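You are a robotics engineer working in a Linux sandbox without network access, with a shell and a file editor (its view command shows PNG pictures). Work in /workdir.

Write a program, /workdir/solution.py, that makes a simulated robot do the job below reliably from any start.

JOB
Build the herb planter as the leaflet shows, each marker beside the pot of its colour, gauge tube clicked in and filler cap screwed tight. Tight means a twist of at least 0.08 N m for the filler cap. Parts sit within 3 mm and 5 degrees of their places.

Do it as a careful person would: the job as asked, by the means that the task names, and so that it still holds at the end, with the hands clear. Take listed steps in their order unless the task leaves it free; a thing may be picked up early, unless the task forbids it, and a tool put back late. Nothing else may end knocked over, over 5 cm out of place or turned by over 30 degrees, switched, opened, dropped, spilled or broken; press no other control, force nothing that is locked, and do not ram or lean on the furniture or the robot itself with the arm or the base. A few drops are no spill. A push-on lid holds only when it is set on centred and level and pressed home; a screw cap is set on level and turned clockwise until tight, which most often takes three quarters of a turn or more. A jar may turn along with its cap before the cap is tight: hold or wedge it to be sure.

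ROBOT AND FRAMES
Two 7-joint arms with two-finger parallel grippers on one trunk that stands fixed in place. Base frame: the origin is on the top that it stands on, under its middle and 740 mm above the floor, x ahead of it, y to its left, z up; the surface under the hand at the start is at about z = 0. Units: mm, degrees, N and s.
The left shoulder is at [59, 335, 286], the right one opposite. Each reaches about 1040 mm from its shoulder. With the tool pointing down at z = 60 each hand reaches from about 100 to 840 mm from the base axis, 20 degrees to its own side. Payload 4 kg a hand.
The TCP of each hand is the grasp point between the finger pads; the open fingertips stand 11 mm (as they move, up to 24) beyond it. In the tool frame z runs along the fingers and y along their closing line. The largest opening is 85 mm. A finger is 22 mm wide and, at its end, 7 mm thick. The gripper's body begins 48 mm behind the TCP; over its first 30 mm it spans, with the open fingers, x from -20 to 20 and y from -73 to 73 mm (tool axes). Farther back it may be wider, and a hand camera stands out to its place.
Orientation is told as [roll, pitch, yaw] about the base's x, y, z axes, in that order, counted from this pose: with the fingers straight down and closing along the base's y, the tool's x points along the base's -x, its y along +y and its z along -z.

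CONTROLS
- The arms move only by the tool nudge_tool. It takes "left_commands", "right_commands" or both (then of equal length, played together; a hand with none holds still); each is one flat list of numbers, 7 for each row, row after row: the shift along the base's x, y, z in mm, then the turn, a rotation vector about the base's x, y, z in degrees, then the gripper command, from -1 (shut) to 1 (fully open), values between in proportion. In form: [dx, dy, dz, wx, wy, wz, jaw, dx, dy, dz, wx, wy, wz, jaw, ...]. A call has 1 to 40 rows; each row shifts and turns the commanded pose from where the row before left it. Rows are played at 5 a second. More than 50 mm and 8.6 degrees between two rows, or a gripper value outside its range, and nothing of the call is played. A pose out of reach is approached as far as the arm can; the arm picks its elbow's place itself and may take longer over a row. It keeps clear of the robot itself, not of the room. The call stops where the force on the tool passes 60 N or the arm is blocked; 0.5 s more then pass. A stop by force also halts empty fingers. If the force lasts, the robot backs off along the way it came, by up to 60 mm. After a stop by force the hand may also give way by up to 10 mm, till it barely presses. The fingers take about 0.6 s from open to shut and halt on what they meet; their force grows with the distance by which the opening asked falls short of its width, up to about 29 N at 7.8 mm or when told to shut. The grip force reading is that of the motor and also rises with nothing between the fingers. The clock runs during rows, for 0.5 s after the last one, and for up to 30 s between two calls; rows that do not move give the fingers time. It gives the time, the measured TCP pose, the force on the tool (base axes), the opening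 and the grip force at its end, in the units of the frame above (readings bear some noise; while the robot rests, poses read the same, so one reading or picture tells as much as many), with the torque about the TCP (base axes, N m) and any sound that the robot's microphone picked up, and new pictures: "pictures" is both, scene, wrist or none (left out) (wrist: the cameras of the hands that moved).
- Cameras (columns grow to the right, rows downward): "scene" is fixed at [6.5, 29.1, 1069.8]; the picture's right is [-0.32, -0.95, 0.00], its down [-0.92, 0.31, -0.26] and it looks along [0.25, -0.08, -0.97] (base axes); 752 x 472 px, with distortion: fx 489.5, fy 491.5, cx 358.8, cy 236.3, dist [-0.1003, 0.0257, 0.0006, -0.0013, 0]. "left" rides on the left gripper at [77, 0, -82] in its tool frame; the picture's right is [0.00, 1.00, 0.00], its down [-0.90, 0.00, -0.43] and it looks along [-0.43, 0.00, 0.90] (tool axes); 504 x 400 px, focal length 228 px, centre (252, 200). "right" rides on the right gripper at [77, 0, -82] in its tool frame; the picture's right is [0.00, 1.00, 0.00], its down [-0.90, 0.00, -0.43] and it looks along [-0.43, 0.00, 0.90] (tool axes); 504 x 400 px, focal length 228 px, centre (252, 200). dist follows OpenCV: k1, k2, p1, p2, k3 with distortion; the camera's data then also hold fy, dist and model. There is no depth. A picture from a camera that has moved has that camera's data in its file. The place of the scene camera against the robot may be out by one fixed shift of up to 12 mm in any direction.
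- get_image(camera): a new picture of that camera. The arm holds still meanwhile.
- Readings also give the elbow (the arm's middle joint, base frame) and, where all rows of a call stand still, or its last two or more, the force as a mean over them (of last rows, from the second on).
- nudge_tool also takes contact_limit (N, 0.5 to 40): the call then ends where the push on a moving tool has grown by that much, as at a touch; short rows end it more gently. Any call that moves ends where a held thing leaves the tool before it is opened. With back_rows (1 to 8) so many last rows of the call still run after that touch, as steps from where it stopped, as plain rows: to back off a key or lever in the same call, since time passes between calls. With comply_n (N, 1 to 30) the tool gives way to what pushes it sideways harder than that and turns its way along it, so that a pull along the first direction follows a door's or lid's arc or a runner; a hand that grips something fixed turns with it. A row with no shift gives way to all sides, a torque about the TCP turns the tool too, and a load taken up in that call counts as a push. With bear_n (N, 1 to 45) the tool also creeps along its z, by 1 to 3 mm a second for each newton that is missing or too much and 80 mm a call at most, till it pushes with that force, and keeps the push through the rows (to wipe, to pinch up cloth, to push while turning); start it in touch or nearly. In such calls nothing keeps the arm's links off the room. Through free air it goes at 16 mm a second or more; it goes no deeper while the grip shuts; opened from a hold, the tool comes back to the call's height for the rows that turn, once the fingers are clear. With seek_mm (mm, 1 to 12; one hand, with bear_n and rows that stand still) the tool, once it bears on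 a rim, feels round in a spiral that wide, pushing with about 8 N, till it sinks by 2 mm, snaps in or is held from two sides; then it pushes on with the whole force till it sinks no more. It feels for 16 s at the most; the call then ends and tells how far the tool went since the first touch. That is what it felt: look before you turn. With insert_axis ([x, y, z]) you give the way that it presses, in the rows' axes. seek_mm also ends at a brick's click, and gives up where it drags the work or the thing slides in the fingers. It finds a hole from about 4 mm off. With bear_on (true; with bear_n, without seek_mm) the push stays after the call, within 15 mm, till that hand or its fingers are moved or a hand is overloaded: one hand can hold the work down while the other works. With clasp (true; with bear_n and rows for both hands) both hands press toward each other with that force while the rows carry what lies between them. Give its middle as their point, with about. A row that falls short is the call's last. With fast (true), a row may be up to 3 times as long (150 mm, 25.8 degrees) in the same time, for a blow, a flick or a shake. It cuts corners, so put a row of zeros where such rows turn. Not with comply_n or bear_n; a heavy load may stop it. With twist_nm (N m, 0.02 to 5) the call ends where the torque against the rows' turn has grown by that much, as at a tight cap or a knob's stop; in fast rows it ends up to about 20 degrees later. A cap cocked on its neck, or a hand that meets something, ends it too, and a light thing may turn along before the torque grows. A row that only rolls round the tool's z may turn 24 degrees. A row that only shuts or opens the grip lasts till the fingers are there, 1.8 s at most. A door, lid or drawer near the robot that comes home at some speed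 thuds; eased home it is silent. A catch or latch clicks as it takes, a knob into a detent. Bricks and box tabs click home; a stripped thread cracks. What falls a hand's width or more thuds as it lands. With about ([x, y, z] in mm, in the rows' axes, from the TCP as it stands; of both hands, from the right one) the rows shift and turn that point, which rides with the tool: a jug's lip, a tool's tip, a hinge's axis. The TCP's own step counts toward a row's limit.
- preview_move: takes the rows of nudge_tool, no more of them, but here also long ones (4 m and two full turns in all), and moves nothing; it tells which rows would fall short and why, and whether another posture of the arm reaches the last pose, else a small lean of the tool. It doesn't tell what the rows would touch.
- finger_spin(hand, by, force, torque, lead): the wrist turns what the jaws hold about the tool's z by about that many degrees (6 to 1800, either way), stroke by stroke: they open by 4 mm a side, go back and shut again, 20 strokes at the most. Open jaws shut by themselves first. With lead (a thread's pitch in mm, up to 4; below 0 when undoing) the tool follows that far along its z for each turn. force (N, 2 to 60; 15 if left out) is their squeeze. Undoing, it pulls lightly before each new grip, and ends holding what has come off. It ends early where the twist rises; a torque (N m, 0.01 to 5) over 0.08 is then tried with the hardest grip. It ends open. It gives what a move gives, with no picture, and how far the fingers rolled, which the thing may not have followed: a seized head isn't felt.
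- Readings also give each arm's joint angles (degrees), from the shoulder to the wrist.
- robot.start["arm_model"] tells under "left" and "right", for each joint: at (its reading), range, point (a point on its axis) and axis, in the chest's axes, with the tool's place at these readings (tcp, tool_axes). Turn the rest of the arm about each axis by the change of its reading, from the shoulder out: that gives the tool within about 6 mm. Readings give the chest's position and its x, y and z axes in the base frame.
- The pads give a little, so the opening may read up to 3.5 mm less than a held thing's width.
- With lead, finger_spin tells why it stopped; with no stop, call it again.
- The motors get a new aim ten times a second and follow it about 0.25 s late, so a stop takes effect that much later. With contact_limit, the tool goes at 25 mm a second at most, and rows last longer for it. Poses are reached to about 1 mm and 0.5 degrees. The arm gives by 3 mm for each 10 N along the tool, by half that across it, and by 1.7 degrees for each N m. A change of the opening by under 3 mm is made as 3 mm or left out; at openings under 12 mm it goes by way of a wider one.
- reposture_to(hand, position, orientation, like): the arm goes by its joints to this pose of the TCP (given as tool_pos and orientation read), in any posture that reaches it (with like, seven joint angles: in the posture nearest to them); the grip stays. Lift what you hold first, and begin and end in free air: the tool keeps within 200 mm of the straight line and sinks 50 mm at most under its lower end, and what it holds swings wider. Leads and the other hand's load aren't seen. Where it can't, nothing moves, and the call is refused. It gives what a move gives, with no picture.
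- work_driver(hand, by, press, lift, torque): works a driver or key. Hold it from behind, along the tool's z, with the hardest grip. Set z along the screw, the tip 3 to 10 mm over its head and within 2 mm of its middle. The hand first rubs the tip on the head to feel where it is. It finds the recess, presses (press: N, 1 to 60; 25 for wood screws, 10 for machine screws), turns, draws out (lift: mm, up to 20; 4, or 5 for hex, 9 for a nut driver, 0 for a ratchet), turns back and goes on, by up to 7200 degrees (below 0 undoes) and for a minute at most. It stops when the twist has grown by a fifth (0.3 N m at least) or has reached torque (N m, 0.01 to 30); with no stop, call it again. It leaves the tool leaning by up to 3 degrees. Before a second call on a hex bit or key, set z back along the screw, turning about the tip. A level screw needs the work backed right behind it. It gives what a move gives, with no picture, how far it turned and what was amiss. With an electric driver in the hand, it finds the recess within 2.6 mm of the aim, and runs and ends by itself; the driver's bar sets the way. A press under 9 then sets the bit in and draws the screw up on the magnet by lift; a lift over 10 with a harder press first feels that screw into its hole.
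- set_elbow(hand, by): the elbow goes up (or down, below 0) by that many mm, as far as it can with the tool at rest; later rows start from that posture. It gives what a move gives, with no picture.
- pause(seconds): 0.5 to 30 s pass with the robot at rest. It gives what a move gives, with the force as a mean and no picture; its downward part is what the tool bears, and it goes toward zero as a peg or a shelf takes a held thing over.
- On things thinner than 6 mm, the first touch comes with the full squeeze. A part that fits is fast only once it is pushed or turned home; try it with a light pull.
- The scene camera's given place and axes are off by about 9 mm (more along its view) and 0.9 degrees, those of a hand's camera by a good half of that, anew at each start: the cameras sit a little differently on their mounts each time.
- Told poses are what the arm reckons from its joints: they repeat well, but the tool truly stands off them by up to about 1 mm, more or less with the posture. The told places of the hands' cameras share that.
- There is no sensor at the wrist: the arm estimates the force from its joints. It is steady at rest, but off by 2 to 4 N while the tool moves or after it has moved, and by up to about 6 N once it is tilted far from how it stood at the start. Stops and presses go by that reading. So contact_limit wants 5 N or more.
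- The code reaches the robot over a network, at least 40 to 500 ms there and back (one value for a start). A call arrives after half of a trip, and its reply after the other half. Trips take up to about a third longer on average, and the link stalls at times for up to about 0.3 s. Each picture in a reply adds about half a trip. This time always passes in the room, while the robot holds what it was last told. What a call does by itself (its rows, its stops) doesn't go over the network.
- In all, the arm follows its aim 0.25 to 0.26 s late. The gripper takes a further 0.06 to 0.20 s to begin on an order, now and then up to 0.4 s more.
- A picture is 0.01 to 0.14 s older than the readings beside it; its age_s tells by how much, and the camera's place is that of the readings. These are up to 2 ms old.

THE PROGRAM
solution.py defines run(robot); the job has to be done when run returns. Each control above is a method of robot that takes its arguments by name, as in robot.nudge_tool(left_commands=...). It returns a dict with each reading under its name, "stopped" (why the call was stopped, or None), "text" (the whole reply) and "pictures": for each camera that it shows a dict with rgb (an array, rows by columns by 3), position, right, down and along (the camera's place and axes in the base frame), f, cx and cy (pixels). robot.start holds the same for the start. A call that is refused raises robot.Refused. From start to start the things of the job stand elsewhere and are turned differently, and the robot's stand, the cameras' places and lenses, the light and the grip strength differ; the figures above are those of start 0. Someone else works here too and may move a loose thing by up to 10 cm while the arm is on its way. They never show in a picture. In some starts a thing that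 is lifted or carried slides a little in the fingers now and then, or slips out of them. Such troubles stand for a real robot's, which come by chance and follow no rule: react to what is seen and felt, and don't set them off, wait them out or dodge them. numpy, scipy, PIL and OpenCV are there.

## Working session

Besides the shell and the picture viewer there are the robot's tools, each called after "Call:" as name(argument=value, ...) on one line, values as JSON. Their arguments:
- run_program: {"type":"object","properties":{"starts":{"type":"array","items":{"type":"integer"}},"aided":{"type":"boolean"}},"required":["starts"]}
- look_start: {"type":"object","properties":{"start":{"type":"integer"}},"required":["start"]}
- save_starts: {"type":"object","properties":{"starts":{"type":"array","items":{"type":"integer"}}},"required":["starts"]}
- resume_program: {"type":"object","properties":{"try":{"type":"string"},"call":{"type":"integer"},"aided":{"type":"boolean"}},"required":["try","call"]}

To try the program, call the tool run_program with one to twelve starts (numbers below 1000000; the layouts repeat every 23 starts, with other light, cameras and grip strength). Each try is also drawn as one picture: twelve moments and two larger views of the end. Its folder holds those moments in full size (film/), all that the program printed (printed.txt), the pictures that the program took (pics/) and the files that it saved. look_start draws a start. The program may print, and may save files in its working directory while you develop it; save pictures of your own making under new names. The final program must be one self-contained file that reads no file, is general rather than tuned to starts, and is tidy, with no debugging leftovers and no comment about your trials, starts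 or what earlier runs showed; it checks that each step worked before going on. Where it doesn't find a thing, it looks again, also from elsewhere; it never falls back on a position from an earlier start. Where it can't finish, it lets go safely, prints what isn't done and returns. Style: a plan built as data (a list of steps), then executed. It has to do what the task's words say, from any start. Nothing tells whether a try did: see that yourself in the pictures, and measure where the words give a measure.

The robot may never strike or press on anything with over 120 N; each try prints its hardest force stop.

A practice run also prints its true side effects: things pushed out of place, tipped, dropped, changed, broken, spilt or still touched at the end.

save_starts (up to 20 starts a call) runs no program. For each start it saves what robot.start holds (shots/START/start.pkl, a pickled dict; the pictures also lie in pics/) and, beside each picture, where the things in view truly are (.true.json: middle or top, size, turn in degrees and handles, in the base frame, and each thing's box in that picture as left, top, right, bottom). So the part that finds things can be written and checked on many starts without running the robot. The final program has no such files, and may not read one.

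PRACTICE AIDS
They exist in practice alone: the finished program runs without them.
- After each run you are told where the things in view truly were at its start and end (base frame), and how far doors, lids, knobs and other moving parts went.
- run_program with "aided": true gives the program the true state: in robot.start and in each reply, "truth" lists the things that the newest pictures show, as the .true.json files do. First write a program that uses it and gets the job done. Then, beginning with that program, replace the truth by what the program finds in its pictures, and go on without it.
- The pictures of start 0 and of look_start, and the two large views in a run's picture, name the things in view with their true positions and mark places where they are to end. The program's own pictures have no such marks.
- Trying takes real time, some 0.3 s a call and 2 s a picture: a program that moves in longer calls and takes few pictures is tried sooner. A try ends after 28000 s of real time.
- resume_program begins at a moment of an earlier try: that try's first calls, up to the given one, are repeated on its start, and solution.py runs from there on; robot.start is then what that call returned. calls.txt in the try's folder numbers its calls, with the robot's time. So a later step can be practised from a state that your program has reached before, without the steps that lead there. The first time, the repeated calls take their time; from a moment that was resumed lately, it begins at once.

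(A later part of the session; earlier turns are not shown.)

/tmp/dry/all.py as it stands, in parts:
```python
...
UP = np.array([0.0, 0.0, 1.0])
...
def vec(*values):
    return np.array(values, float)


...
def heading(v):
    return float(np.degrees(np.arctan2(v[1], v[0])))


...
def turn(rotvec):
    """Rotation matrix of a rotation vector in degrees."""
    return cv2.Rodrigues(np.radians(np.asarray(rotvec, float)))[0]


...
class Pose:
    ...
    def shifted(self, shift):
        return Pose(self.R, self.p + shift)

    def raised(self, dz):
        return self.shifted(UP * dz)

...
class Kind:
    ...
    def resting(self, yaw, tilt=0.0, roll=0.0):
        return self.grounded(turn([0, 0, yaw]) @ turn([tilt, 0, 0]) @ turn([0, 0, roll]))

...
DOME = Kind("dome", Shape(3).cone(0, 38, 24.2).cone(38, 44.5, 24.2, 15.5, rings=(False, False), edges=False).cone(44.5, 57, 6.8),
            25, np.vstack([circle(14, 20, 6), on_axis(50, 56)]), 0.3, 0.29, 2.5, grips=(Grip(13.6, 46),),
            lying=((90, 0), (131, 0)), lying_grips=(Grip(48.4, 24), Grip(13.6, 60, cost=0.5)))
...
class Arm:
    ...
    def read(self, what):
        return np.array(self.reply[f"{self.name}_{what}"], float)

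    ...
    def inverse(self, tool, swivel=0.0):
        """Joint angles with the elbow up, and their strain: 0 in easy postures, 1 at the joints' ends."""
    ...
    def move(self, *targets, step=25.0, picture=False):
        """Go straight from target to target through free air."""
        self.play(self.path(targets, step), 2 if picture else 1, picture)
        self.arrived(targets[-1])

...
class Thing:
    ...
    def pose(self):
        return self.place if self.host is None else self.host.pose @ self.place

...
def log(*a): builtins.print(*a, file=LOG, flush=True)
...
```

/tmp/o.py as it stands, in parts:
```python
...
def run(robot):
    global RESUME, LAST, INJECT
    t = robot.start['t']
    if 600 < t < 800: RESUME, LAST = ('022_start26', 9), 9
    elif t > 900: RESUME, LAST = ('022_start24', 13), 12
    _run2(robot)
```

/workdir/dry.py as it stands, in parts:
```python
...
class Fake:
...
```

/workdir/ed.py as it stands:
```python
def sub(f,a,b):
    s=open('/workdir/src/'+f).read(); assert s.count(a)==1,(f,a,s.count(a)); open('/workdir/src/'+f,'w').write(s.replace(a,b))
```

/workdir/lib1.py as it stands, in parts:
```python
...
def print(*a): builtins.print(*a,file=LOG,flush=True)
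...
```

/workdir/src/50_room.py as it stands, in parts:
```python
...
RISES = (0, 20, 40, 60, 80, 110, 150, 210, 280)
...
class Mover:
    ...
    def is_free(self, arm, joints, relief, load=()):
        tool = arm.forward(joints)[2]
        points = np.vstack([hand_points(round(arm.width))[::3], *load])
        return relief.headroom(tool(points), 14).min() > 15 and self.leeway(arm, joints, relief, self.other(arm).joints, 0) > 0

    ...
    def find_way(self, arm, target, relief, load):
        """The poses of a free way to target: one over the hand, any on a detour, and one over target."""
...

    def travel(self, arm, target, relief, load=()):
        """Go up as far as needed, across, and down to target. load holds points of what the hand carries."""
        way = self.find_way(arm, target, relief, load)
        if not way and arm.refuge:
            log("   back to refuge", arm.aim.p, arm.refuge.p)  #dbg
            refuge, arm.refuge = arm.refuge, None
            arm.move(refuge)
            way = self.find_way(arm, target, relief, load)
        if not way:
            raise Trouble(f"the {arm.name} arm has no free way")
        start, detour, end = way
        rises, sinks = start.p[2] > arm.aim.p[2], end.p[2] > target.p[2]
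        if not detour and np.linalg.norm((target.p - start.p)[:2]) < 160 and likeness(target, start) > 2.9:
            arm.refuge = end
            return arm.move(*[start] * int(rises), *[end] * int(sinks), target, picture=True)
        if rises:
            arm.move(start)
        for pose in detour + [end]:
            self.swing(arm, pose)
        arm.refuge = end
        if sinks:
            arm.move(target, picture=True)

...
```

```bash
cd /workdir; cat src/20_parts.py; cat /tmp/t13.py | head -40
```

```text
# ---------------------------------------------------------------- the planter, as the leaflet shows it

POT_HOLES = {"green": (-70, 40), "purple": (10, 40), "yellow": (-70, -40), "orange": (10, -40)}
MARKER_HOLES = {"green": (-34, 73), "purple": (46, 73), "yellow": (-34, -73), "orange": (46, -73)}
GAUGE_HOLE, FILLER_NECK = (78, 45), (78, -40)
TANK_FLOOR, SOCKET_TOP, TANK_RIM, DECK_LIP, DECK_TOP = 4.0, 16.0, 60.0, 7.0, 12.0


def tank_shape():
    shape = Shape(6).rectangle(115, 88, TANK_RIM, corner=8).rectangle(112.4, 85.4, TANK_RIM, corner=8)
    shape.rectangle(115, 88, 0, corner=8).box(0, TANK_FLOOR, 112, 85, edges=False)
    for side in (-1, 1):
        shape.box(0, TANK_RIM, 1.3, 88, (side * 113.7, 0), False).box(0, TANK_RIM, 115, 1.3, (0, side * 86.7), False)
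    shape.step = 3
    for at, bore in [(at, 6.55) for at in POT_HOLES.values()] + [(GAUGE_HOLE, 10.0)]:
        shape.cone(TANK_FLOOR, SOCKET_TOP, bore + 2.9, at=at).ring(bore, SOCKET_TOP, at)
    return shape


def deck_shape():
    shape = Shape(5).rectangle(115, 88, DECK_TOP, corner=8).box(0, DECK_TOP, 115, 88, edges=False)
    for at in POT_HOLES.values():
        shape.ring(24.7, DECK_TOP, at)
    for at in MARKER_HOLES.values():
        shape.ring(3.4, DECK_TOP, at, 10)
    shape.ring(11.3, DECK_TOP, GAUGE_HOLE).cone(DECK_TOP, 22, 14.8, at=FILLER_NECK, rings=(False, True))
    return shape.ring(12.1, 22, FILLER_NECK).box(DECK_TOP, 32, 45, 6, edges=False)


def leaflet_shape():
    shape = Shape(10)
    for a, b in (((0, -212, 0), (0, 212, 0)), ((0, -212, 298), (0, 212, 298)),
                 ((0, -212, 0), (0, -212, 298)), ((0, 212, 0), (0, 212, 298))):
        shape.line(a, b)
    for z0, z1 in itertools.pairwise([*range(0, 40, 4), *range(40, 301, 10)]):
        shape.box(z0, z1, 4, 214, (4, 0), False)
    return shape


def circle(r, z, count=8):
    a = np.arange(count) * 2 * np.pi / count
    return np.c_[r * np.cos(a), r * np.sin(a), z + 0 * a]


def on_axis(*heights):
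    return np.outer(heights, UP)


def patch(xs, ys, z):
    return vec(*[(x, y, z) for x in xs for y in ys])


@dataclass
class Grip:
    """A way for the fingers to take a part."""
    width: float
    at: float                                   # how far down a standing part the fingertips go; the place along a lying one
    leans: tuple = (0, 12, -12, 25, -25)        # of the tool over a standing part, about the line that the fingers close along
    offsets: tuple = (0,)                       # sideways
    across: int = None                          # the part's axis that the fingers close along, where it is not round
    depth: float = 8.0                          # how far the fingertips go past the axis of a lying part
    cost: float = 0


@dataclass(eq=False)
class Kind:
    """What is known of a sort of part. Its frame has its origin under its foot and z up along it."""
    name: str
    shape: Shape
    core: float                 # height of the point by which it is looked for
    spots: np.ndarray           # points that show its colour
    sure: float                 # score from which it counts as seen
    plain: float                # share of its edges that a close look at it shows at least
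    step: float                 # mm between the places tried in a search
    period: float = 0           # turn about z after which it looks the same; 0 if round
    grips: tuple = ()
    lying: tuple = ()           # tilt and roll of each way that it may lie on a flat top
    lying_grips: tuple = ()
    askew: float = 0            # degrees by which it may stand askew
    slender: bool = False       # whether it may also come to rest propped at any angle

    @property
    def pivot(self):
        return UP * self.core

    def hull(self):
        return np.vstack(self.shape.lumps())

    def skin(self):
        """Points all over the part."""
        rings = [circle(r, z, 16) + (x, y, 0) for x, y, z0, z1, r0, r1, _ in self.shape.flanks
                 for r, z in np.linspace((r0, z0), (r1, z1), int((z1 - z0) / 3) + 2)]
        return np.vstack(rings + [self.shape.points])

    def resting(self, yaw, tilt=0.0, roll=0.0):
        return self.grounded(turn([0, 0, yaw]) @ turn([tilt, 0, 0]) @ turn([0, 0, roll]))

    def grounded(self, R):
        """The pose, turned by R, in which the part touches the table with its core over the origin."""
        return Pose(R, -(R @ self.pivot) * (1, 1, 0) - UP * (self.hull @ R[2]).min() * (R[2, 2] < 0.99))


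LEAFLET = leaflet_shape()
TABLE = Shape(25).rectangle(405, 600, 0)
STAND = Shape().cone(0, 100, 52).box(60, 125, 98, 28, (-8, 0)).cone(0, 260, 50, at=(60, 330)).cone(0, 260, 50, at=(60, -330))

TANK = Kind("tank", tank_shape(), 60, patch((-100, -50, 0, 50, 100), (-74, 0, 74), 60), 0.35, 0.42, 6, 360)
DECK = Kind("deck", deck_shape(), 12, patch((-105, -30, 50, 105), (-78, -8, 8, 78), 12), 0.3, 0.45, 6, 360,
            grips=(Grip(12, 16, (0, 10, -10, 20, -20, 30, -30)),))
FLOAT_RACK = Kind("float rack", Shape(6).box(0, 14, 125, 24.7), 14, patch(range(-112, 113, 32), (-17, 17), 14), 0.3, 0.3, 5, 180)
MARKER_RACK = Kind("marker rack", Shape(6).box(0, 19, 111, 15.7), 19, patch(range(-98, 99, 28), (-9, 9), 19), 0.3, 0.3, 5, 180)
WICK = Kind("wick", Shape(2.5).cone(1, 44.5, 6), 30, on_axis(25, 33, 39, 44), 0.3, 0.36, 2,
            grips=(Grip(12, 26, (0, 12, -12, 25, -25, 35, -35, 45, -45)),),
            lying=((90, 0),), lying_grips=(Grip(12, 33), Grip(12, 12, cost=1), Grip(44, 23, across=2, cost=2)))
FLOAT = Kind("float", Shape(2.5).cone(0, 19, 9).cone(19, 25, 9, 3, rings=(False, False)).cone(25, 79.6, 2.8, rings=(False, True)),
             58, on_axis(30, 40, 50, 60, 70, 77), 0.3, 0.42, 2, grips=(Grip(5.6, 60),), slender=True,
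             lying=((90, 0), (96, 0)), lying_grips=(Grip(5.6, 62), Grip(5.6, 44, cost=0.2), Grip(18, 12, cost=0.3)))
CAP = Kind("filler cap", Shape(3).cone(0, 15.3, 20.3), 8, circle(13, 12), 0.35, 0.41, 3,
           grips=(Grip(40.6, 4.5, (0,)), Grip(40.6, 4.5, (12, -12), cost=3)))
TUBE = Kind("gauge tube", Shape(2.5).cone(0, 6.5, 9.4, 10.5, rings=(True, False)).cone(6.5, 10.2, 14.7)
            .cone(10.2, 56, 10.3, rings=(False, False)).cone(56, 64.4, 10.6), 33, on_axis(4, 9, 20, 33, 45, 60), 0.45, 0.3, 2.5,
            grips=(Grip(21, 44),), lying=((94.5, 0), (180, 0)),
            lying_grips=(Grip(20.4, 40), Grip(20.4, 28, cost=1), Grip(64.4, 32, across=2, cost=2)))
POT = Kind("pot", Shape(4).cone(0, 28.4, 19.7, 25).ring(7, 0).cone(28.4, 46.2, 28.5).ring(25.2, 46.2)
           .cone(46.2, 71, 12.3, rings=(False, False), solid=False, edges=False), 30, circle(27, 45, 12), 0.35, 0.48, 3,
           grips=(Grip(57, 34, (0, 12, -12, 24, -24, 34, -34)),),
           lying=((72.5, 0), (89, 0), (123, 0), (180, 0)),
           lying_grips=(Grip(57, 38), Grip(45, 2, cost=2), Grip(46.2, 23.1, across=2, depth=-14.3, cost=3)))
DOME = Kind("dome", Shape(3).cone(0, 38, 24.2).cone(38, 44.5, 24.2, 15.5, rings=(False, False), edges=False).cone(44.5, 57, 6.8),
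            25, np.vstack([circle(14, 20, 6), on_axis(50, 56)]), 0.3, 0.29, 2.5, grips=(Grip(13.6, 46),),
            lying=((90, 0), (131, 0)), lying_grips=(Grip(48.4, 24), Grip(13.6, 60, cost=0.5)))
MARKER = Kind("marker", Shape(2).cone(0, 15, 2.8, rings=(True, False)).cone(15, 17.5, 5.5)
              .cone(17.5, 37.4, 2.8, rings=(False, False)).box(37.4, 54.4, 14.8, 2.4), 46,
              np.vstack([vec((-11, 0, 42), (11, 0, 42), (-11, 0, 51), (11, 0, 51)), on_axis(5, 16, 28, 46)]), 0.3, 0.42, 2, 180,
              grips=(Grip(4.8, 40, (0, 10, -10), (0, 4, -4)), Grip(4.8, 44, (0, 9, -9, 18, -18, 28, -28), (0, 4, -4), cost=0.5),
                     Grip(29.6, 39, offsets=(0, 5, -5), across=0, cost=1)),
              lying=((72, 90), (94.6, 0), (180, 0)), askew=3, slender=True,
              lying_grips=(Grip(4.8, 47, across=1), Grip(29.6, 46, across=0), Grip(29.6, 35, across=0, cost=0.8),
                           Grip(5.6, 28, cost=0.7), Grip(5.6, 3, cost=1), Grip(11, 16, cost=2), Grip(11, 23, cost=2.3),
                           Grip(54.4, 27, across=2, cost=2)))
import sys; sys.path.insert(0,'/workdir')
from drops import *
import builtins,json; builtins.log=lambda *a:None
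def case24():
    run='022_start24'; s=pickle.load(open(f'/workdir/runs/{run}/state13.pkl','rb')); _,things=make_plan(); arms={}
    for name,(R,p,tint,op) in zip(('right','left'),s['arms']):
        a=arms[name]=FakeArm(name); a.mount,a.tint,a.calibrated=Pose(R,p),tint,True
    for t,(pl,host,built) in zip(things,s['things']): t.place,t.host,t.built=None if pl is None else Pose(*pl),None if host is None else things[host],built
    b=object.__new__(Builder); b.things=things; b.table=Pose(*s['table']); b.leaflet=Pose(*s['leaflet']); b.ghosts=[]; b.hold=None; b.failures=[]
    thing=[t for t in things if t.kind is DOME and t.pose.tilt>30][0]
    M=[m for m in map(json.loads,open(f'/workdir/runs/{run}/meta.jsonl')) if 331<m['n']<359 and m['label']=='visit'][-4:]
    P=pics(run)
    views=[mkview(arms[m['hand']],dict([p for p in P if p['hand']==m['hand'] and np.abs(np.array(m['pos'])-p['position']).max()<0.06][-1]),m['width']) for m in M]
    return b,thing,views,None,dict(centre=[117,266,25],tilt=90,yaw=54)
CASES=[('020_start20',13),('020_start21',2),('020_start21',13),None,('020_start14',7),('020_start19',7)]
def load(c): return load_drop(*c) if c else case24()
if __name__=='__main__':
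    rows=[]
    for c in CASES[:4]:
        b,thing,views,spot,T=load(c); views=views[-4:]
        sc,pose=b.best_sighting(thing,views,(vec(*T['centre']),60))
        print(c,T['centre'],T['tilt'],T['yaw'],' | '.join('%.2f %s %.0f %.0f'%(s,p(DOME.pivot).round(),heading(p.R[:,2]),p.tilt) for s,p in b.seen[:4]))
        rows.append(np.hstack([crop(v,vec(*T['centre']),110,260,gamma=1,items=[(DOME.shape,pose)]*int(k==0)) for k,v in enumerate(views[:1]+(views*4)[:4])]))
    cv2.imwrite('/workdir/v/a.png',np.vstack(rows)[:,:,::-1])
```

```bash
cd /workdir; cp -r src old/src_ctx9; python3 - <<'E'
from ed import sub
sub('50_room.py','''    def travel(self, arm, target, relief, load=()):
        """Go up as far as needed, across, and down to target. load holds points of what the hand carries."""
        way = self.find_way(arm, target, relief, load)
        if not way and arm.refuge:
            log("   back to refuge", arm.aim.p, arm.refuge.p)  #dbg
            refuge, arm.refuge = arm.refuge, None
            arm.move(refuge)
            way = self.find_way(arm, target, relief, load)
        if not way:
''','''    def side_step(self, arm, relief, load):
        """Rise, and draw a little away from anything tall that the hand or its load is close to."""
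        for up, angle in itertools.product(RISES, range(0, 360, 30)):
            aside = arm.aim.raised(up).shifted(20 * turn(UP * angle)[:, 0])
            joints, strain = arm.inverse(aside)
            if strain < 1.2 and self.is_free(arm, joints, relief, load):
                log("   side step", arm.aim.p, aside.p)  #dbg
                return arm.move(arm.aim.raised(up), aside)

    def travel(self, arm, target, relief, load=()):
        """Go up as far as needed, across, and down to target. load holds points of what the hand carries."""
        way = self.find_way(arm, target, relief, load)
        if not way and arm.refuge:
            log("   back to refuge", arm.aim.p, arm.refuge.p)  #dbg
            refuge, arm.refuge = arm.refuge, None
            arm.move(refuge)
            way = self.find_way(arm, target, relief, load)
        if not way:
            self.side_step(arm, relief, load)
            way = self.find_way(arm, target, relief, load)
        if not way:
''')
E
cat > /tmp/t16.py <<'E'
import sys,os; sys.argv=['x']; __name__='dry'
exec(open('/workdir/dry.py').read())
RESUME,LAST=('024_start24',12),13
LOG=open('/tmp/dry/t16.txt','w'); f=Fake(); t0=time.time()
_restore=restore
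def restore(b,s):
    _restore(b,s)
    t=[t for t in b.things if t.kind is DOME and t.pose.tilt>30][0]
    print(t.pose.p,t.pose.tilt,heading(t.pose.R[:,2]))
    for yaw in range(0,360,2):
        p=DOME.resting(yaw,90); p=p.shifted(vec(95.1,286.8,24.5)-p.p)
        if np.linalg.norm(p(DOME.pivot)[:2]-vec(114,270))<1.2: t.place=p
    print(t.pose.p,t.pose.tilt,heading(t.pose.R[:,2]))
run(f); print(open('/tmp/dry/t16.txt').read()[:5000])
E
timeout 300 python3 /tmp/t16.py | grep -vE "refit|held|check|lowered|empty|foot|in hand"
```

```text
Traceback (most recent call last):
  File "/tmp/t16.py", line 2, in <module>
    exec(open('/workdir/dry.py').read())
    ~~~~^^^^^^^^^^^^^^^^^^^^^^^^^^^^^^^^
  File "<string>", line 6, in <module>
  File "/tmp/dry/all.py", line 1108, in <module>
    @dataclass(eq=False)
     ~~~~~~~~~^^^^^^^^^^
AttributeError: 'NoneType' object has no attribute '__dict__'. Did you mean: '__dir__'?
```

```bash
cd /workdir; sed -i "1s/.*/import sys,os; sys.argv=['x']/" /tmp/t16.py; timeout 300 python3 /tmp/t16.py | grep -vE "refit|held|check|lowered|empty|foot|in hand"
```

```text
[122.1 284.1  42.8] 131.0000001063684 -139.13645291739576
[ 95.1 286.8  24.5] 90.0 -40.00000000000001
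STEP 12 dome call 359 t 0 cpu 1 real 0
   direct cost 2.07
   stopover cost 3.57 [330.8  68.3   0. ] yaw 0 tilt 0
   right at [ 95.1 286.8  24.5] tilt 90 lean 50 width 13.6 opening 33.6 [ 56.9  57.3   0.   95.3 -74.3  52.2 144.7]
    shut on 13.6 29.0 left 0.0 [ 0.  0.  0. -0.  0.  0.]
    goal cost 0.81 rise 7 [76.3 55.3  0.  77.9 32.3 75.6 37.3]
   back to refuge [150.5 240.3  58.9] [150.5 240.3 140.6]
   side step [150.5 240.3 140.6] [170.5 240.3 140.6]
    set down, left 0.0
    open T 0.00
   direct cost 0.57
   left at [330.8  68.3   0. ] tilt 0 lean 0 width 13.6 opening 33.6 [-44.   30.5   0.  118.3  -0.   31.3 -36. ]
    shut on 13.6 29.0 left 0.0 [ 0.  0.  0. -0.  0. -0.]
    goal cost 0.05 rise 13 [-71.5  35.8   0.   87.1  -0.   57.2 -63.7]
    open T 0.00
STEP 13 dome call 395 t 107 cpu 5 real 4
   direct cost 0.76
   left at [360.7 265.3  -0.5] tilt 0 lean 12 width 13.6 opening 33.6 [-22.2  28.7   0.  124.5 -16.7  35.3 -38.4]
    shut on 13.6 29.0 left 0.0 [ 0.  0.  0. -0. -0. -0.]
    goal cost 0.14 rise 13 [-73.   42.8   0.   74.2 -13.5  63.2 -86.1]
    open T 0.00
END 408 135.69627796740204 undone ['dome', 'dome', 'green marker', 'purple marker', 'yellow marker', 'orange marker']
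```

```bash
cd /workdir; cat src/10_geom.py; cat mk.sh; cat src/dbg.py
```

```text
import copy
import functools
import itertools
import operator
from dataclasses import dataclass

import cv2
import numpy as np
from scipy import ndimage
from scipy.spatial.transform import Rotation

# ---------------------------------------------------------------- frames

UP = np.array([0.0, 0.0, 1.0])
TOOL_DOWN = np.diag([-1.0, 1.0, -1.0])
RATING = operator.itemgetter(0)         # of a tuple that begins with a score or a cost


def vec(*values):
    return np.array(values, float)


def unit(v):
    return v / np.maximum(np.linalg.norm(v, axis=-1, keepdims=True), 1e-9)


def wrap(angle, period=360.0):
    return (angle + period / 2) % period - period / 2


def heading(v):
    return float(np.degrees(np.arctan2(v[1], v[0])))


def angle_between(a, b):
    return float(np.degrees(np.arccos(np.clip(unit(a) @ unit(b), -1, 1))))


def turn(rotvec):
    """Rotation matrix of a rotation vector in degrees."""
    return cv2.Rodrigues(np.radians(np.asarray(rotvec, float)))[0]


def rotvec_of(matrix):
    return Rotation.from_matrix(matrix).as_rotvec(degrees=True)


class Pose:
    """A rigid placement: rotation matrix R and position p."""

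    def __init__(self, R=None, p=(0, 0, 0)):
        self.R = np.eye(3) if R is None else np.asarray(R, float)
        self.p = np.asarray(p, float)

    def __matmul__(self, other):
        return Pose(self.R @ other.R, self.R @ other.p + self.p)

    def __call__(self, points):
        return np.asarray(points, float) @ self.R.T + self.p

    def inv(self):
        return Pose(self.R.T, -self.R.T @ self.p)

    def shifted(self, shift):
        return Pose(self.R, self.p + shift)

    def raised(self, dz):
        return self.shifted(UP * dz)

    def spun(self, angle):
        """Turned about the upright through its own place."""
        return Pose(turn(UP * angle) @ self.R, self.p)

    @property
    def yaw(self):
        return heading(self.R[:, 0])

    @property
    def tilt(self):
        return angle_between(self.R[:, 2], UP)


def likeness(a, b):
    """3 where two poses are turned alike, less the more they differ."""
    return np.trace(a.R @ b.R.T)


def upright(x, y, z=0.0, yaw=0.0):
    return Pose(turn([0, 0, yaw]), (x, y, z))


def tool_pose(p, yaw, pitch=0.0):
    """Fingers down, leaned about their closing line by pitch, then turned by yaw."""
    return Pose(turn([0, 0, yaw]) @ turn([0, pitch, 0]) @ TOOL_DOWN, p)


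# ---------------------------------------------------------------- shapes

class Shape:
    """A part as upright cones and boxes, with the edges that a camera can see of it."""

    def __init__(self, step=3.0):
        self.step = step
        self.cones, self.boxes, self.flanks = [], [], []
        self.points, self.tangents = np.zeros((0, 3)), np.zeros((0, 3))

    def _add(self, points, tangents):
        self.points = np.vstack([self.points, points])
        self.tangents = np.vstack([self.tangents, tangents])
        return self

    def ring(self, r, z, at=(0, 0), count=None):
        count = count or int(np.clip(2 * np.pi * r / self.step, 16, 48))
        a = np.arange(count) * 2 * np.pi / count
        c, s = np.cos(a), np.sin(a)
        return self._add(np.c_[at[0] + r * c, at[1] + r * s, z + 0 * a], np.c_[-s, c, 0 * a])

    def line(self, a, b, count=None):
        a, b = vec(*a), vec(*b)
        count = count or int(np.clip(np.linalg.norm(b - a) / self.step, 2, 36))
        t = (np.arange(count)[:, None] + 1.0) / (count + 1)
        return self._add(a + t * (b - a), np.tile(unit(b - a), (count, 1)))

    def rectangle(self, hx, hy, z, at=(0, 0), corner=0.0):
        x, y = at
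        for s in (-1, 1):
            self.line((x - hx + corner, y + s * hy, z), (x + hx - corner, y + s * hy, z))
            self.line((x + s * hx, y - hy + corner, z), (x + s * hx, y + hy - corner, z))
        return self

    def cone(self, z0, z1, r0, r1=None, at=(0, 0), rings=(True, True), solid=True, edges=True):
        r1 = r0 if r1 is None else r1
        self.flanks.append((*at, z0, z1, r0, r1, int(np.clip(round((z1 - z0) / self.step), 1, 16)) * edges))
        if solid:
            self.cones.append((*at, z0, z1, min(r0, r1)))
        for wanted, r, z in zip(rings, (r0, r1), (z0, z1)):
            if wanted:
                self.ring(r, z, at)
        return self

    def box(self, z0, z1, hx, hy, at=(0, 0), edges=True):
        x, y = at
        self.boxes.append((x - hx, y - hy, z0, x + hx, y + hy, z1))
        if edges:
            self.rectangle(hx, hy, z0, at).rectangle(hx, hy, z1, at)
            for sx in (-hx, hx):
                for sy in (-hy, hy):
                    self.line((x + sx, y + sy, z0), (x + sx, y + sy, z1))
        return self

    def join(self, other, offset):
        """Take in another shape, shifted by offset."""
        x, y, z = offset
        self.flanks += [(a + x, b + y, z0 + z, z1 + z, *rest) for a, b, z0, z1, *rest in other.flanks]
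        self.cones += [(a + x, b + y, z0 + z, z1 + z, r) for a, b, z0, z1, r in other.cones]
        self.boxes += [tuple(np.add(box, (x, y, z, x, y, z))) for box in other.boxes]
        return self._add(other.points + offset, other.tangents)

    def lumps(self):
        """Points round each of the shape's cones and boxes."""
        a = np.arange(16) * np.pi / 8
        cones = [np.vstack([np.c_[x + r * np.cos(a), y + r * np.sin(a), z + 0 * a] for z, r in ((z0, r0), (z1, r1))])
                 for x, y, z0, z1, r0, r1, _ in self.flanks]
        return cones + [np.array(list(itertools.product(*zip(box[:3], box[3:])))) for box in self.boxes]

    def outline(self, eye):
        """Edge points and their directions as seen from eye, all in the part's frame."""
        flanks = np.reshape(self.flanks, (-1, 7))
        counts = flanks[:, 6].astype(int)
        x, y, z0, z1, r0, r1, count = np.repeat(flanks, counts, axis=0).T
        share = (np.arange(len(x)) - np.repeat(np.cumsum(counts) - counts, counts) + 0.5) / count
        slope, z, r = (r1 - r0) / (z1 - z0), z0 + share * (z1 - z0), r0 + share * (r1 - r0)
        half = np.arccos(np.clip((r0 + slope * (eye[2] - z0)) / np.maximum(np.hypot(eye[0] - x, eye[1] - y), 1e-6), -1, 1))
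        points, tangents = [self.points], [self.tangents]
        for a in np.arctan2(eye[1] - y, eye[0] - x) + np.outer((-1, 1), half):
            points.append(np.column_stack([x + r * np.cos(a), y + r * np.sin(a), z]))
            tangents.append(unit(np.column_stack([slope * np.cos(a), slope * np.sin(a), np.ones_like(a)])))
        return np.vstack(points), np.vstack(tangents)

    def hides(self, points, eye, skin=0.25):
        """Which points the solids hide from eye, all in the part's frame."""
        ray = eye - points
        ray = np.where(np.abs(ray) < 1e-6, 1e-6, ray)
        boxes = np.reshape(self.boxes, (-1, 1, 6))
        a, b = (boxes[..., :3] + skin - points) / ray, (boxes[..., 3:] - skin - points) / ray
        hidden = (np.maximum(np.minimum(a, b).max(2), 0) < np.minimum(np.maximum(a, b).min(2), 1)).any(0)
        flat = (ray[:, :2] ** 2).sum(1)
        for x, y, z0, z1, r in self.cones:
            off = points[:, :2] - (x, y)
            mid = -(off * ray[:, :2]).sum(1) / flat
            reach = np.sqrt(np.maximum(mid ** 2 - ((off ** 2).sum(1) - (r - skin) ** 2) / flat, 0))
            a, b = (z0 + skin - points[:, 2]) / ray[:, 2], (z1 - skin - points[:, 2]) / ray[:, 2]
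            hidden |= (np.maximum(np.maximum(np.minimum(a, b), mid - reach), 0)
                       < np.minimum(np.minimum(np.maximum(a, b), mid + reach), 1))
        return hidden
#!/bin/sh
# ./mk.sh [extra files]: development build;  ./mk.sh final: clean build
cd /workdir
if [ "$1" = final ]; then
  cat src/[1-9]*.py | python3 -c "
import sys,re
for l in sys.stdin:
    m=re.match(r'(\s*).*#dbg(?::(.*))?$',l)
    if not m: sys.stdout.write(l)
    elif m.group(2): sys.stdout.write(m.group(1)+m.group(2)+'\n')
" > solution.py
else cat src/[1-9]*.py src/dbg.py "$@" > solution.py; fi
python3 -m py_compile solution.py


import builtins, json, time, traceback, pickle
LOG = open('log.txt', 'w')
np.set_printoptions(precision=1, suppress=True, linewidth=200, legacy='1.25')
def log(*a): builtins.print(*a, file=LOG, flush=True)
META = open('meta.jsonl', 'w')
JOINTS = open('joints.jsonl', 'w')
def mark(arm, label):
    p = arm.picture()
    META.write(json.dumps(dict(label=label, hand=arm.name, pos=[float(x) for x in p['position']], width=arm.width, t=arm.reply['t'], seat=seat(arm).tolist(), n=arm.robot.n, truth=arm.robot.truth if label.startswith('drop') else None), default=lambda o: np.asarray(o).tolist()) + '\n'); META.flush()
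def seat(arm):
    d = MOUNT.inv() @ arm.mount; return np.r_[d.p, rotvec_of(d.R)]
def six(a, b):
    """pose b in the frame of a"""
    d = a.inv() @ b; return np.r_[d.p, rotvec_of(d.R)]
SNAPS = [0]
T0, WATCHDOG = time.time(), 3000
def snap(label, views, items, k=2, blockers=()):
    for v in views:
        im = np.clip(255 * (v.rgb / 255.) ** .7, 0, 255).astype(np.uint8)
        im = cv2.resize(im, None, fx=k, fy=k, interpolation=cv2.INTER_CUBIC)
        for i, (shape, pose) in enumerate(items):
            P, n = seen_outline(shape, pose, v, blockers); P = P[P[:, 2] > 20]; P = P[v.is_clear(P)]
            for p in v.pixels(P):
                cv2.circle(im, tuple(np.int32(((p + .5) * k - .5) * 8)), 3 * k, (255, 0, 0) if i == 0 else (0, 255, 255), -1, cv2.LINE_AA, 3)
        SNAPS[0] += 1
        cv2.imwrite('ov%03d_%s.jpg' % (SNAPS[0], label.replace(' ', '')), im[:, :, ::-1], [1, 88])
class Counted:
    """counts calls and keeps the truths that were told"""
    def __init__(s, robot): s.r = robot; s.n = 0; s.start = robot.start; s.Refused = robot.Refused; s.t = robot.start['t']; s.truth = []; s.sounds = []
    def __getattr__(s, name):
        f = getattr(s.r, name)
        def call(**k):
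            s.n += 1
            if s.n > 1300 or time.time() - T0 > WATCHDOG: log('WATCHDOG', s.n, time.time() - T0); raise SystemExit
            r = f(**k); s.t = r.get('t', s.t)
            if r.get('truth'): s.truth = r['truth']
            if 'right_elbow' in r: JOINTS.write(json.dumps([s.n, name, s.t] + [[float(x) for x in r[h + '_' + w]] for h in ('right', 'left') for w in ('joint angles', 'elbow')]) + '\n'); JOINTS.flush()
            odd = [l for l in r.get('text', '').split('\n') if not l.startswith(('left_', 'right_', 'chest', 't:', 'truth', 'right joints', 'left joints', 'taken', 'head pan')) and l.strip()]
            if odd: log('      [%d %s t=%.0f] %s' % (s.n, name, s.t, ' | '.join(odd).replace("the force on the tool changed by as much as was asked; the commanded pose now lies on the row's line, as far along as the tool got", 'TOUCH')[:230]))
            return r
        return call
def told_truth(robot, near, frame=Pose()):
    for t in robot.truth:
        if np.hypot(*(vec(*t['centre'])[:2] - near[:2])) < 25: log('      truth', t['name'], frame.inv()(t['centre']), round(wrap(t['yaw'] - frame.yaw)), t.get('tilt'))
def inject(b, hold): pass
```

```bash
cd /workdir; cat src/40_sight.py src/45_search.py
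```

```text
# ---------------------------------------------------------------- pictures

EDGE_BINS = 8
TABLE_TINT = vec(0.19, 0.02)
# hue in the plane of warmth and greenness, its leeway, and the saturation from which it begins and is full
HUES = {"green": (85, 25, 0.1, 0.2), "purple": (-105, 20, 0.1, 0.2), "yellow": (18, 6.5, 0.3, 0.5),
        "orange": (-3, 6, 0.4, 0.55), "red": (-17, 7, 0.28, 0.5), "blue": (180, 25, 0.25, 0.45),
        "wood": (4, 9, 0.26, 0.33)}


def sample(image, uv):
    grid = uv.reshape(-1, uv.shape[-2], 2).astype(np.float32)
    return cv2.remap(image, grid, None, cv2.INTER_LINEAR, borderMode=cv2.BORDER_CONSTANT).reshape(*uv.shape[:-1], -1)


def disc(radius):
    return cv2.getStructuringElement(cv2.MORPH_ELLIPSE, (2 * radius + 1,) * 2)


def ramp(x, low, high):
    return np.clip((x - low) / (high - low), 0, 1)


class View:
    """One picture of a hand's camera, with its edges and colours."""

    def __init__(self, arm, picture):
        self.arm, self.opening = arm, arm.width
        self.tool = camera_pose(picture) @ MOUNT.inv()
        self.focal, self.centre = picture["f"], vec(picture["cx"] - 0.5, picture["cy"] - 0.5)
        self.rgb = np.asarray(picture["rgb"])  #dbg
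        rgb = np.asarray(picture["rgb"], np.float32)
        red, green, blue = cv2.split(np.log(cv2.GaussianBlur(rgb, (0, 0), 0.8) + 6))
        self.chroma = np.dstack([red - blue, green - (red + blue) / 2])     # warmth and greenness

        red, green, blue = cv2.split(cv2.GaussianBlur(rgb / np.float32([1.18, 1.03, 0.84]), (0, 0), 0.7))
        light = (red + green + blue) / 3
        planes = np.dstack([light, red - blue, 1.3 * green - 0.65 * (red + blue)])
        self.gx, self.gy = cv2.Sobel(planes, cv2.CV_32F, 1, 0) / 8, cv2.Sobel(planes, cv2.CV_32F, 0, 1) / 8
        xx, yy, xy = (self.gx ** 2).sum(2), (self.gy ** 2).sum(2), (self.gx * self.gy).sum(2)
        level = cv2.GaussianBlur(light, (0, 0), 3) + 40
        self.faint = level * max(0.012, 1.6 * float(np.median((np.sqrt(xx + yy) / level)[:220])))
        power = np.hypot(xx - yy, 2 * xy) + 1e-6
        sure = 255 * power / (power + 2 * self.faint ** 2)
        self.edges = [np.uint8(sure * ramp(((xx - yy) * np.cos(a) + 2 * xy * np.sin(a)) / power, 0.5, 0.9))
                      for a in np.float32(np.arange(EDGE_BINS) * 2 * np.pi / EDGE_BINS)]
        self.cache, self.narrowed = {}, None

    @property
    def camera(self):
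        return self.tool @ self.arm.mount

    def pixels(self, local):
        return local[..., :2] / np.maximum(local[..., 2:], 1) * self.focal + self.centre

    def project(self, points):
        return self.pixels(self.camera.inv()(points))

    def cached(self, key, make):
        if key not in self.cache:
            self.cache[key] = make()
        return self.cache[key]

    @property
    def clear(self):
        """1 where the picture is not covered by the hand's own fingers."""
        def make():
            mask = np.zeros(self.faint.shape, np.uint8)
            for ends in hand_pieces(self.opening):
                corners = [(x, y, max(z, -100)) for z, x0, x1, y0, y1 in ends for x in (x0, x1) for y in (y0, y1)]
                uv = np.clip(self.pixels(self.arm.mount.inv()(corners)), -3000, 3000)
                cv2.fillConvexPoly(mask, cv2.convexHull(np.int32(uv)), 1)
            mask = 1 - cv2.dilate(mask, np.ones((7, 7) if self.arm.calibrated else (45, 45), np.uint8))
            mask[:3] = mask[-36:] = mask[:, :3] = mask[:, -3:] = 0
            return mask
        return self.cached(("clear", self.arm.calibrated), make) if self.narrowed is None else self.narrowed

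    def lookup(self, local, shifts=np.zeros((1, 3))):
        """Pixel numbers of points in the camera's frame, a row for each shift; those outside land on the border."""
        x, y, z = (np.float32(shifts[:, i, None]) + np.float32(local[:, i]) for i in range(3))
        scale = np.float32(self.focal) / np.maximum(z, 1)
        (height, width), (cx, cy) = self.faint.shape, np.float32(self.centre + 0.5)
        return np.int32(np.clip(y * scale + cy, 0, height - 1)) * width + np.int32(np.clip(x * scale + cx, 0, width - 1))

    def is_clear(self, local):
        return self.clear.take(self.lookup(local)[0]) > 0

    def shows(self, points):
        return self.is_clear(self.camera.inv()(points))

    def edge_maps(self, slack):
        """For each direction, how surely an edge runs within slack pixels."""
        return self.cached(slack, lambda: np.array([cv2.dilate(plane, disc(slack)) for plane in self.edges]))

    def colour_map(self, colour):
        """How well each pixel fits a colour, from 0 to 1; the table's own colour sets the white."""
        def make():
            warm, green = cv2.split(self.chroma - (self.arm.tint - TABLE_TINT).astype(np.float32))
            if colour == "pale":
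                return (1 - ramp(warm, 0.09, 0.17)) * ramp(warm, -0.3, -0.2) * (1 - ramp(np.abs(green), 0.06, 0.12))
            if colour == "felt":
                around = cv2.medianBlur(np.uint8(np.clip(128 + 400 * warm, 0, 255)), 41) / np.float32(400) - 0.32
                return (ramp(around - warm, 0.03, 0.09) * (1 - ramp(np.abs(warm), 0.17, 0.25))
                        * (1 - ramp(np.abs(green - 0.15 * warm), 0.05, 0.1)))
            hue, near, weak, strong = HUES[colour]
            off = np.abs(wrap(np.degrees(np.arctan2(green, warm)) - hue))
            fit = ramp(np.hypot(warm, green), weak, strong) * (1 - ramp(off, near, 2 * near))
            if colour in POT_HOLES:     # lettering and glare leave gaps in a marker's plate
                fit = np.maximum(fit, 0.8 * cv2.morphologyEx(fit, cv2.MORPH_CLOSE, disc(7)))
            return fit
        return self.cached(colour, make)

    def without(self, placed_shapes):
        """The same view with whatever these shapes cover left out."""
        mask = self.clear.copy()
        for shape, pose in placed_shapes:
            for lump in shape.lumps():
                local = self.camera.inv()(pose(lump))
                if local[:, 2].min() > 20:
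                    hull = cv2.convexHull(np.int32(np.clip(self.pixels(local), -3000, 3000)))
                    cv2.fillConvexPoly(mask, hull, 0)
                    cv2.polylines(mask, [hull], True, 0, 3)
        view = copy.copy(self)
        view.narrowed = mask
        return view

    def nearest_edges(self, uv, normals, radius):
        """For each pixel, the way along its normal to the likeliest edge, and how sure that edge is."""
        steps = np.arange(-radius - 1, radius + 1.01, 0.5)
        probes = uv[:, None] + steps[None, :, None] * normals[:, None]
        gx, gy = sample(self.gx, probes), sample(self.gy, probes)
        nx, ny = normals[:, None, :1], normals[:, None, 1:]
        across, along = np.linalg.norm(gx * nx + gy * ny, axis=2), np.linalg.norm(gx * ny - gy * nx, axis=2)
        strength = np.maximum(across - along, 0)[:, 1:-1] / (sample(self.faint, uv[None])[0] + 1e-3)
        sure = strength ** 2 / (strength ** 2 + 1) * ((across[:, 1:-1] >= across[:, :-2]) & (across[:, 1:-1] > across[:, 2:]))
        best = (sure * (1 + 0.1 * np.minimum(strength, 5)) * np.exp(-(steps[1:-1] / radius) ** 2)).argmax(1)
        rows = np.arange(len(uv))
        a, b, c = across[rows, best], across[rows, best + 1], across[rows, best + 2]
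        return steps[best + 1] + 0.25 * np.clip((a - c) / np.minimum(a - 2 * b + c, -1e-6), -1, 1), sure[rows, best]


# ---------------------------------------------------------------- fitting shapes to pictures

def hidden(points, view, blockers):
    """Which points are behind one of the blockers."""
    behind = np.zeros(len(points), bool)
    for shape, pose in blockers:
        behind |= shape.hides(pose.inv()(points), pose.inv()(view.camera.p), skin=-1.0)
    return behind


def seen_outline(shape, pose, view, blockers=()):
    """The edge points of a shape that the camera faces, in the camera's frame, and their normals in the picture."""
    camera = view.camera
    eye = pose.inv()(camera.p)
    points, tangents = shape.outline(eye)
    keep = ~shape.hides(points, eye) & ~hidden(pose(points), view, blockers)
    local = camera.inv() @ pose
    points, tangents = local(points[keep]), tangents[keep] @ local.R.T
    run = unit(tangents[:, :2] - points[:, :2] * tangents[:, 2:] / np.maximum(points[:, 2:], 1))
    return points, np.c_[-run[:, 1], run[:, 0]]


def edge_terms(shape, pose, view, radius, blockers):
    """Pixel gaps between a shape's edges and the picture's, their weights, and how they change with the points."""
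    points, normals = seen_outline(shape, pose, view, blockers)
    keep = view.is_clear(points)
    points, normals = points[keep], normals[keep]
    if not len(points):
        return points, points, np.zeros(0), np.zeros(0)
    gaps, weights = view.nearest_edges(view.pixels(points), normals, radius)
    slopes = view.focal / points[:, 2:] * np.c_[normals, -(normals * points[:, :2]).sum(1) / points[:, 2]]
    return points, slopes, gaps, weights


def robust_step(slopes, gaps, weights, radius, offset, spread):
    """The change of the unknowns that closes the gaps best, given how far they already are from their prior."""
    step = np.zeros(len(spread))
    for _ in range(5):
        weighted = slopes * (weights / (1 + ((gaps - slopes @ step) / (0.4 * radius)) ** 2) ** 2)[:, None]
        step = np.linalg.solve(slopes.T @ weighted + np.diag(spread ** -2.0), weighted.T @ gaps - offset / spread ** 2)
    return step


def nudged(pose, change, pivot, axes):
    """A pose turned about its own point pivot and shifted; change is in mm and degrees along axes."""
    spin = turn(axes @ change[3:])
    return Pose(spin @ pose.R, pose(pivot) + axes @ change[:3] - spin @ pose.R @ pivot)


def refine(shape, pose, views, spread, radii=(5, 3, 2, 1.5, 1.5), blockers=(), axes=np.eye(3), pivot=np.zeros(3)):
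    """Fit a shape's pose to the pictures' edges. Gives the pose and the share of its edges that were found."""
    spread, offset, support = np.maximum(vec(*spread), 1e-3), np.zeros(6), 0.0
    for radius in radii:
        rows, gaps, weights = [], [], []
        for view in views:
            points, slopes, gap, weight = edge_terms(shape, pose, view, radius, blockers)
            camera = view.camera
            slopes = slopes @ camera.R.T
            rows.append(np.c_[slopes @ axes, np.radians(np.cross(camera(points) - pose(pivot), slopes)) @ axes])
            gaps.append(gap)
            weights.append(weight)
        rows, gaps, weights = np.vstack(rows), np.concatenate(gaps), np.concatenate(weights)
        step = robust_step(rows, gaps, weights, radius, offset, spread)
        pose, offset = nudged(pose, step, pivot, axes), offset + step
        support = float((weights * np.exp(-((gaps - rows @ step) / 1.3) ** 2)).sum() / (len(gaps) + 8))
    return pose, support


def edge_scores(shape, pose, shifts, views, step):
    """How well the pictures' edges bear out a shape at each of the shifts from pose, which lie step mm apart."""
    total, count = np.zeros(len(shifts)), np.zeros(len(shifts))
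    tiles = np.floor(shifts[:, :2] / 100) @ (1, 1000)
    for tile in np.unique(tiles):
        inside = np.nonzero(tiles == tile)[0]
        middle = shifts[inside].mean(0)
        for view in views:
            points, normals = seen_outline(shape, pose.shifted(middle), view)
            thin = slice(None, None, len(points) // 90 + 1)
            points, normals = points[thin], normals[thin]
            depth = np.median(points[:, 2])
            if depth < 40:
                continue
            bins = np.rint(np.arctan2(normals[:, 1], normals[:, 0]) * EDGE_BINS / np.pi).astype(int) % EDGE_BINS
            where = view.lookup(points, (shifts[inside] - middle) @ view.camera.R)
            shown = view.clear.take(where)
            slack = int(min(0.55 * step * view.focal / depth, 5))
            total[inside] += (view.edge_maps(slack).take(where + bins * view.faint.size) * shown).sum(1) / (255 * len(points))
            count[inside] += shown.mean(1)
    return total / (count + 0.25)


def grid(x0, x1, y0, y1, step):
    xs, ys = np.meshgrid(np.arange(x0, x1 + 1e-6, step), np.arange(y0, y1 + 1e-6, step))
    return np.c_[xs.ravel(), ys.ravel(), np.zeros(xs.size)]


# ---------------------------------------------------------------- where the cameras truly sit

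def seat_roughly(arm, kind, pose, views):
    """Shift the camera on its hand until the pictures agree on where a large thing stands; gives that pose."""
    shifts = np.vstack([grid(-21, 21, -21, 21, 3) + UP * z for z in range(-15, 16, 5)])
    rows, gaps, weights, turns = [], [], [], []
    for view in views:
        if view.shows(pose(kind.spots)).mean() > 0.5:
            start = pose.shifted(shifts[edge_scores(kind.shape, pose, shifts, [view], 4).argmax()])
            own, support = refine(kind.shape, start, [view], (4, 4, 4, 0, 0, 2))
            rows.append(np.c_[-view.camera.R, np.eye(3)[:, :2]])
            gaps.append(own.p - pose.p * (1, 1, 0))
            weights += [support ** 2] * 3
            turns.append(wrap(own.yaw - pose.yaw))
    if len(rows) < 2:
        raise Trouble(f"the {arm.name} camera has not seen enough of the {kind.name}")
    step = robust_step(np.vstack(rows), np.concatenate(gaps), np.array(weights), 20, np.zeros(5), np.full(5, 10.0))
    arm.mount, arm.calibrated = arm.mount.shifted(arm.mount.R @ step[:3]), True
    return upright(*pose.p[:2] + step[3:], 0, pose.yaw + np.median(turns))


def seat_finely(arm, placed_shapes, views, radii):
    """Fit the camera's seat on its hand together with shapes that stand on the table; gives their poses."""
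    shapes, poses = map(list, zip(*placed_shapes))
    spread = vec(4, 4, 4, 0.7, 0.7, 0.7, *[4, 4, 2] * len(shapes))
    offset = np.zeros(len(spread))
    for radius in radii:
        rows, gaps, weights = [], [], []
        for view, (i, shape) in itertools.product(views, enumerate(shapes)):
            others = [placed for k, placed in enumerate(placed_shapes) if k != i]
            points, slopes, gap, weight = edge_terms(shape, poses[i], view, radius, others)
            outer = slopes @ view.camera.R.T
            row = np.zeros((len(gap), len(spread)))
            row[:, :6] = -np.c_[slopes, np.radians(np.cross(points, slopes))]
            row[:, 6 + 3 * i:9 + 3 * i] = np.c_[outer[:, :2], np.radians(np.cross(view.camera(points) - poses[i].p, outer)[:, 2])]
            rows.append(row)
            gaps.append(gap)
            weights.append(weight)
        step = robust_step(np.vstack(rows), np.concatenate(gaps), np.concatenate(weights), radius, offset, spread)
        offset += step
        arm.mount = arm.mount @ Pose(turn(step[3:6]), step[:3])
        poses = [upright(*pose.p[:2] + change[:2], 0, pose.yaw + change[2]) for pose, change in zip(poses, step[6:].reshape(-1, 3))]
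    return poses


# ---------------------------------------------------------------- looking for parts

def colour_scores(colour, points, shifts, views):
    """How well the pictures show a colour at the points, for each of the shifts."""
    total, count = np.zeros(len(shifts)), np.zeros(len(shifts))
    for view in views:
        camera = view.camera
        where = view.lookup(camera.inv()(points), shifts @ camera.R)
        shown = view.clear.take(where)
        total += (view.colour_map(colour).take(where) * shown).mean(1)
        count += shown.mean(1)
    return total / (count + 0.1)


def edge_share(shape, pose, views, blockers=()):
    """The share of a shape's edges that the pictures show."""
    found = total = 0.0
    for view in views:
        _, _, gaps, weights = edge_terms(shape, pose, view, 2, blockers)
        found += (weights * np.exp(-(gaps / 1.5) ** 2)).sum()
        total += len(gaps)
    return found / (total + 12)


def judge(kind, colour, pose, views, blockers=()):
    """How surely a part is at this pose, from 0 to 1."""
    spots, tints = pose(kind.spots), []
    for view in views:
        shown = spots[view.shows(spots) & ~hidden(spots, view, blockers)]
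        tints += list(view.colour_map(colour).take(view.lookup(view.camera.inv()(shown))[0]))
    return edge_share(kind.shape, pose, views, blockers) * float(ramp(sum(tints) / (len(tints) + 0.1 * len(spots)), 0.1, 0.7))


def explained(kind, colour, pose, views):
    """The share of its colour round a part that the part at this pose accounts for."""
    total, rest = 1.0, 0.0
    for view in views if colour in HUES else ():
        local = view.camera.inv()(pose(kind.pivot))
        (u0, v0), (u1, v1) = np.int32(np.clip(view.pixels(local + vec((-60, -60, 0), (60, 60, 0))), 0, 1000))
        tint = view.colour_map(colour)[v0:v1, u0:u1]
        total += (tint * view.clear[v0:v1, u0:u1]).sum()
        rest += (tint * view.without([(kind.shape, pose)]).clear[v0:v1, u0:u1]).sum()
    return 1 - rest / total


def turned_poses(kind, tilt, roll=0.0, sparse=1.0):
    """Resting poses with this tilt, turn by turn about the upright."""
    reach = np.linalg.norm(kind.hull - kind.pivot, axis=1)
    stride = sparse * min(np.degrees(1.5 * kind.step / np.median(reach[reach > np.median(reach) - 1e-6])), 15)
    yaws = np.arange(0, 360 if 0 < tilt < 180 else max(kind.period, 1), stride)
    return [kind.resting(yaw, tilt, roll) for yaw in yaws]


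def propped_poses(kind):
    """Poses turned every way, each with its core at the origin."""
    poses = [pose for tilt in range(15, 180, 15) for roll in np.arange(0, max(kind.period, 1), 30)
             for pose in turned_poses(kind, tilt, roll, 1.5 / np.sin(np.radians(tilt)))]
    return [Pose(pose.R, -pose.R @ kind.pivot) for pose in poses]


def candidates(kind, colour, views, poses, places, count, least=0.35):
    """The poses, shifted to the places, that the pictures' colours and edges bear out best."""
    telling = poses[0](kind.spots if len(poses) == 1 else kind.pivot[None])
    near = np.vstack([part[colour_scores(colour, telling, part, views) > least]
                      for part in np.array_split(places, len(places) // 8000 + 1)])
    rough, picked = [], []
    for pose in poses:
        tints = colour_scores(colour, pose(kind.spots), near, views)
        best = np.argsort(-tints)[:min((tints > least).sum(), 12000 // len(poses))]
        if len(best):
            scores = edge_scores(kind.shape, pose, near[best], views, kind.step) * np.sqrt(tints[best])
            rough += [(scores[i], pose.shifted(near[best[i]])) for i in np.argsort(-scores)[:40 * count]]
    for _, pose in sorted(rough, key=RATING, reverse=True):
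        if len(picked) < 3 + 3 * count and not any(
                np.linalg.norm(pose(kind.pivot) - other(kind.pivot)) < 5 * kind.step and likeness(pose, other) > 2.7 for other in picked):
            picked.append(pose)
    return picked


def fitted(kind, colour, pose, views, blockers, free=False):
    """A candidate fitted to the pictures, as it rests or free to turn any way, with its score."""
    lies, results = pose.tilt > 1, []
    spread = (4, 4, 4, 6, 6, 6) if free else (4, 4, 2, 0, 0, 8 if kind.period or lies else 0)
    for along in (0, -6, 6) if lies and not free else (0,):
        own = refine(kind.shape, pose.shifted(along * pose.R[:, 2] * (1, 1, 0)), views, spread, (4,) * 3 * free + (4, 3, 2, 1.5),
                     blockers, pivot=kind.pivot)[0]
        results.append((judge(kind, colour, own, views, blockers), own))
    return max(results, key=RATING)


def distinct(kind, sightings):
    """The best sighting at each place, best first."""
    kept = []
    for score, pose in sorted(sightings, key=RATING, reverse=True):
        if all(np.linalg.norm(pose(kind.pivot) - other(kind.pivot)) > 7 * kind.step for _, other in kept):
            kept.append((score, pose))
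    return kept
```

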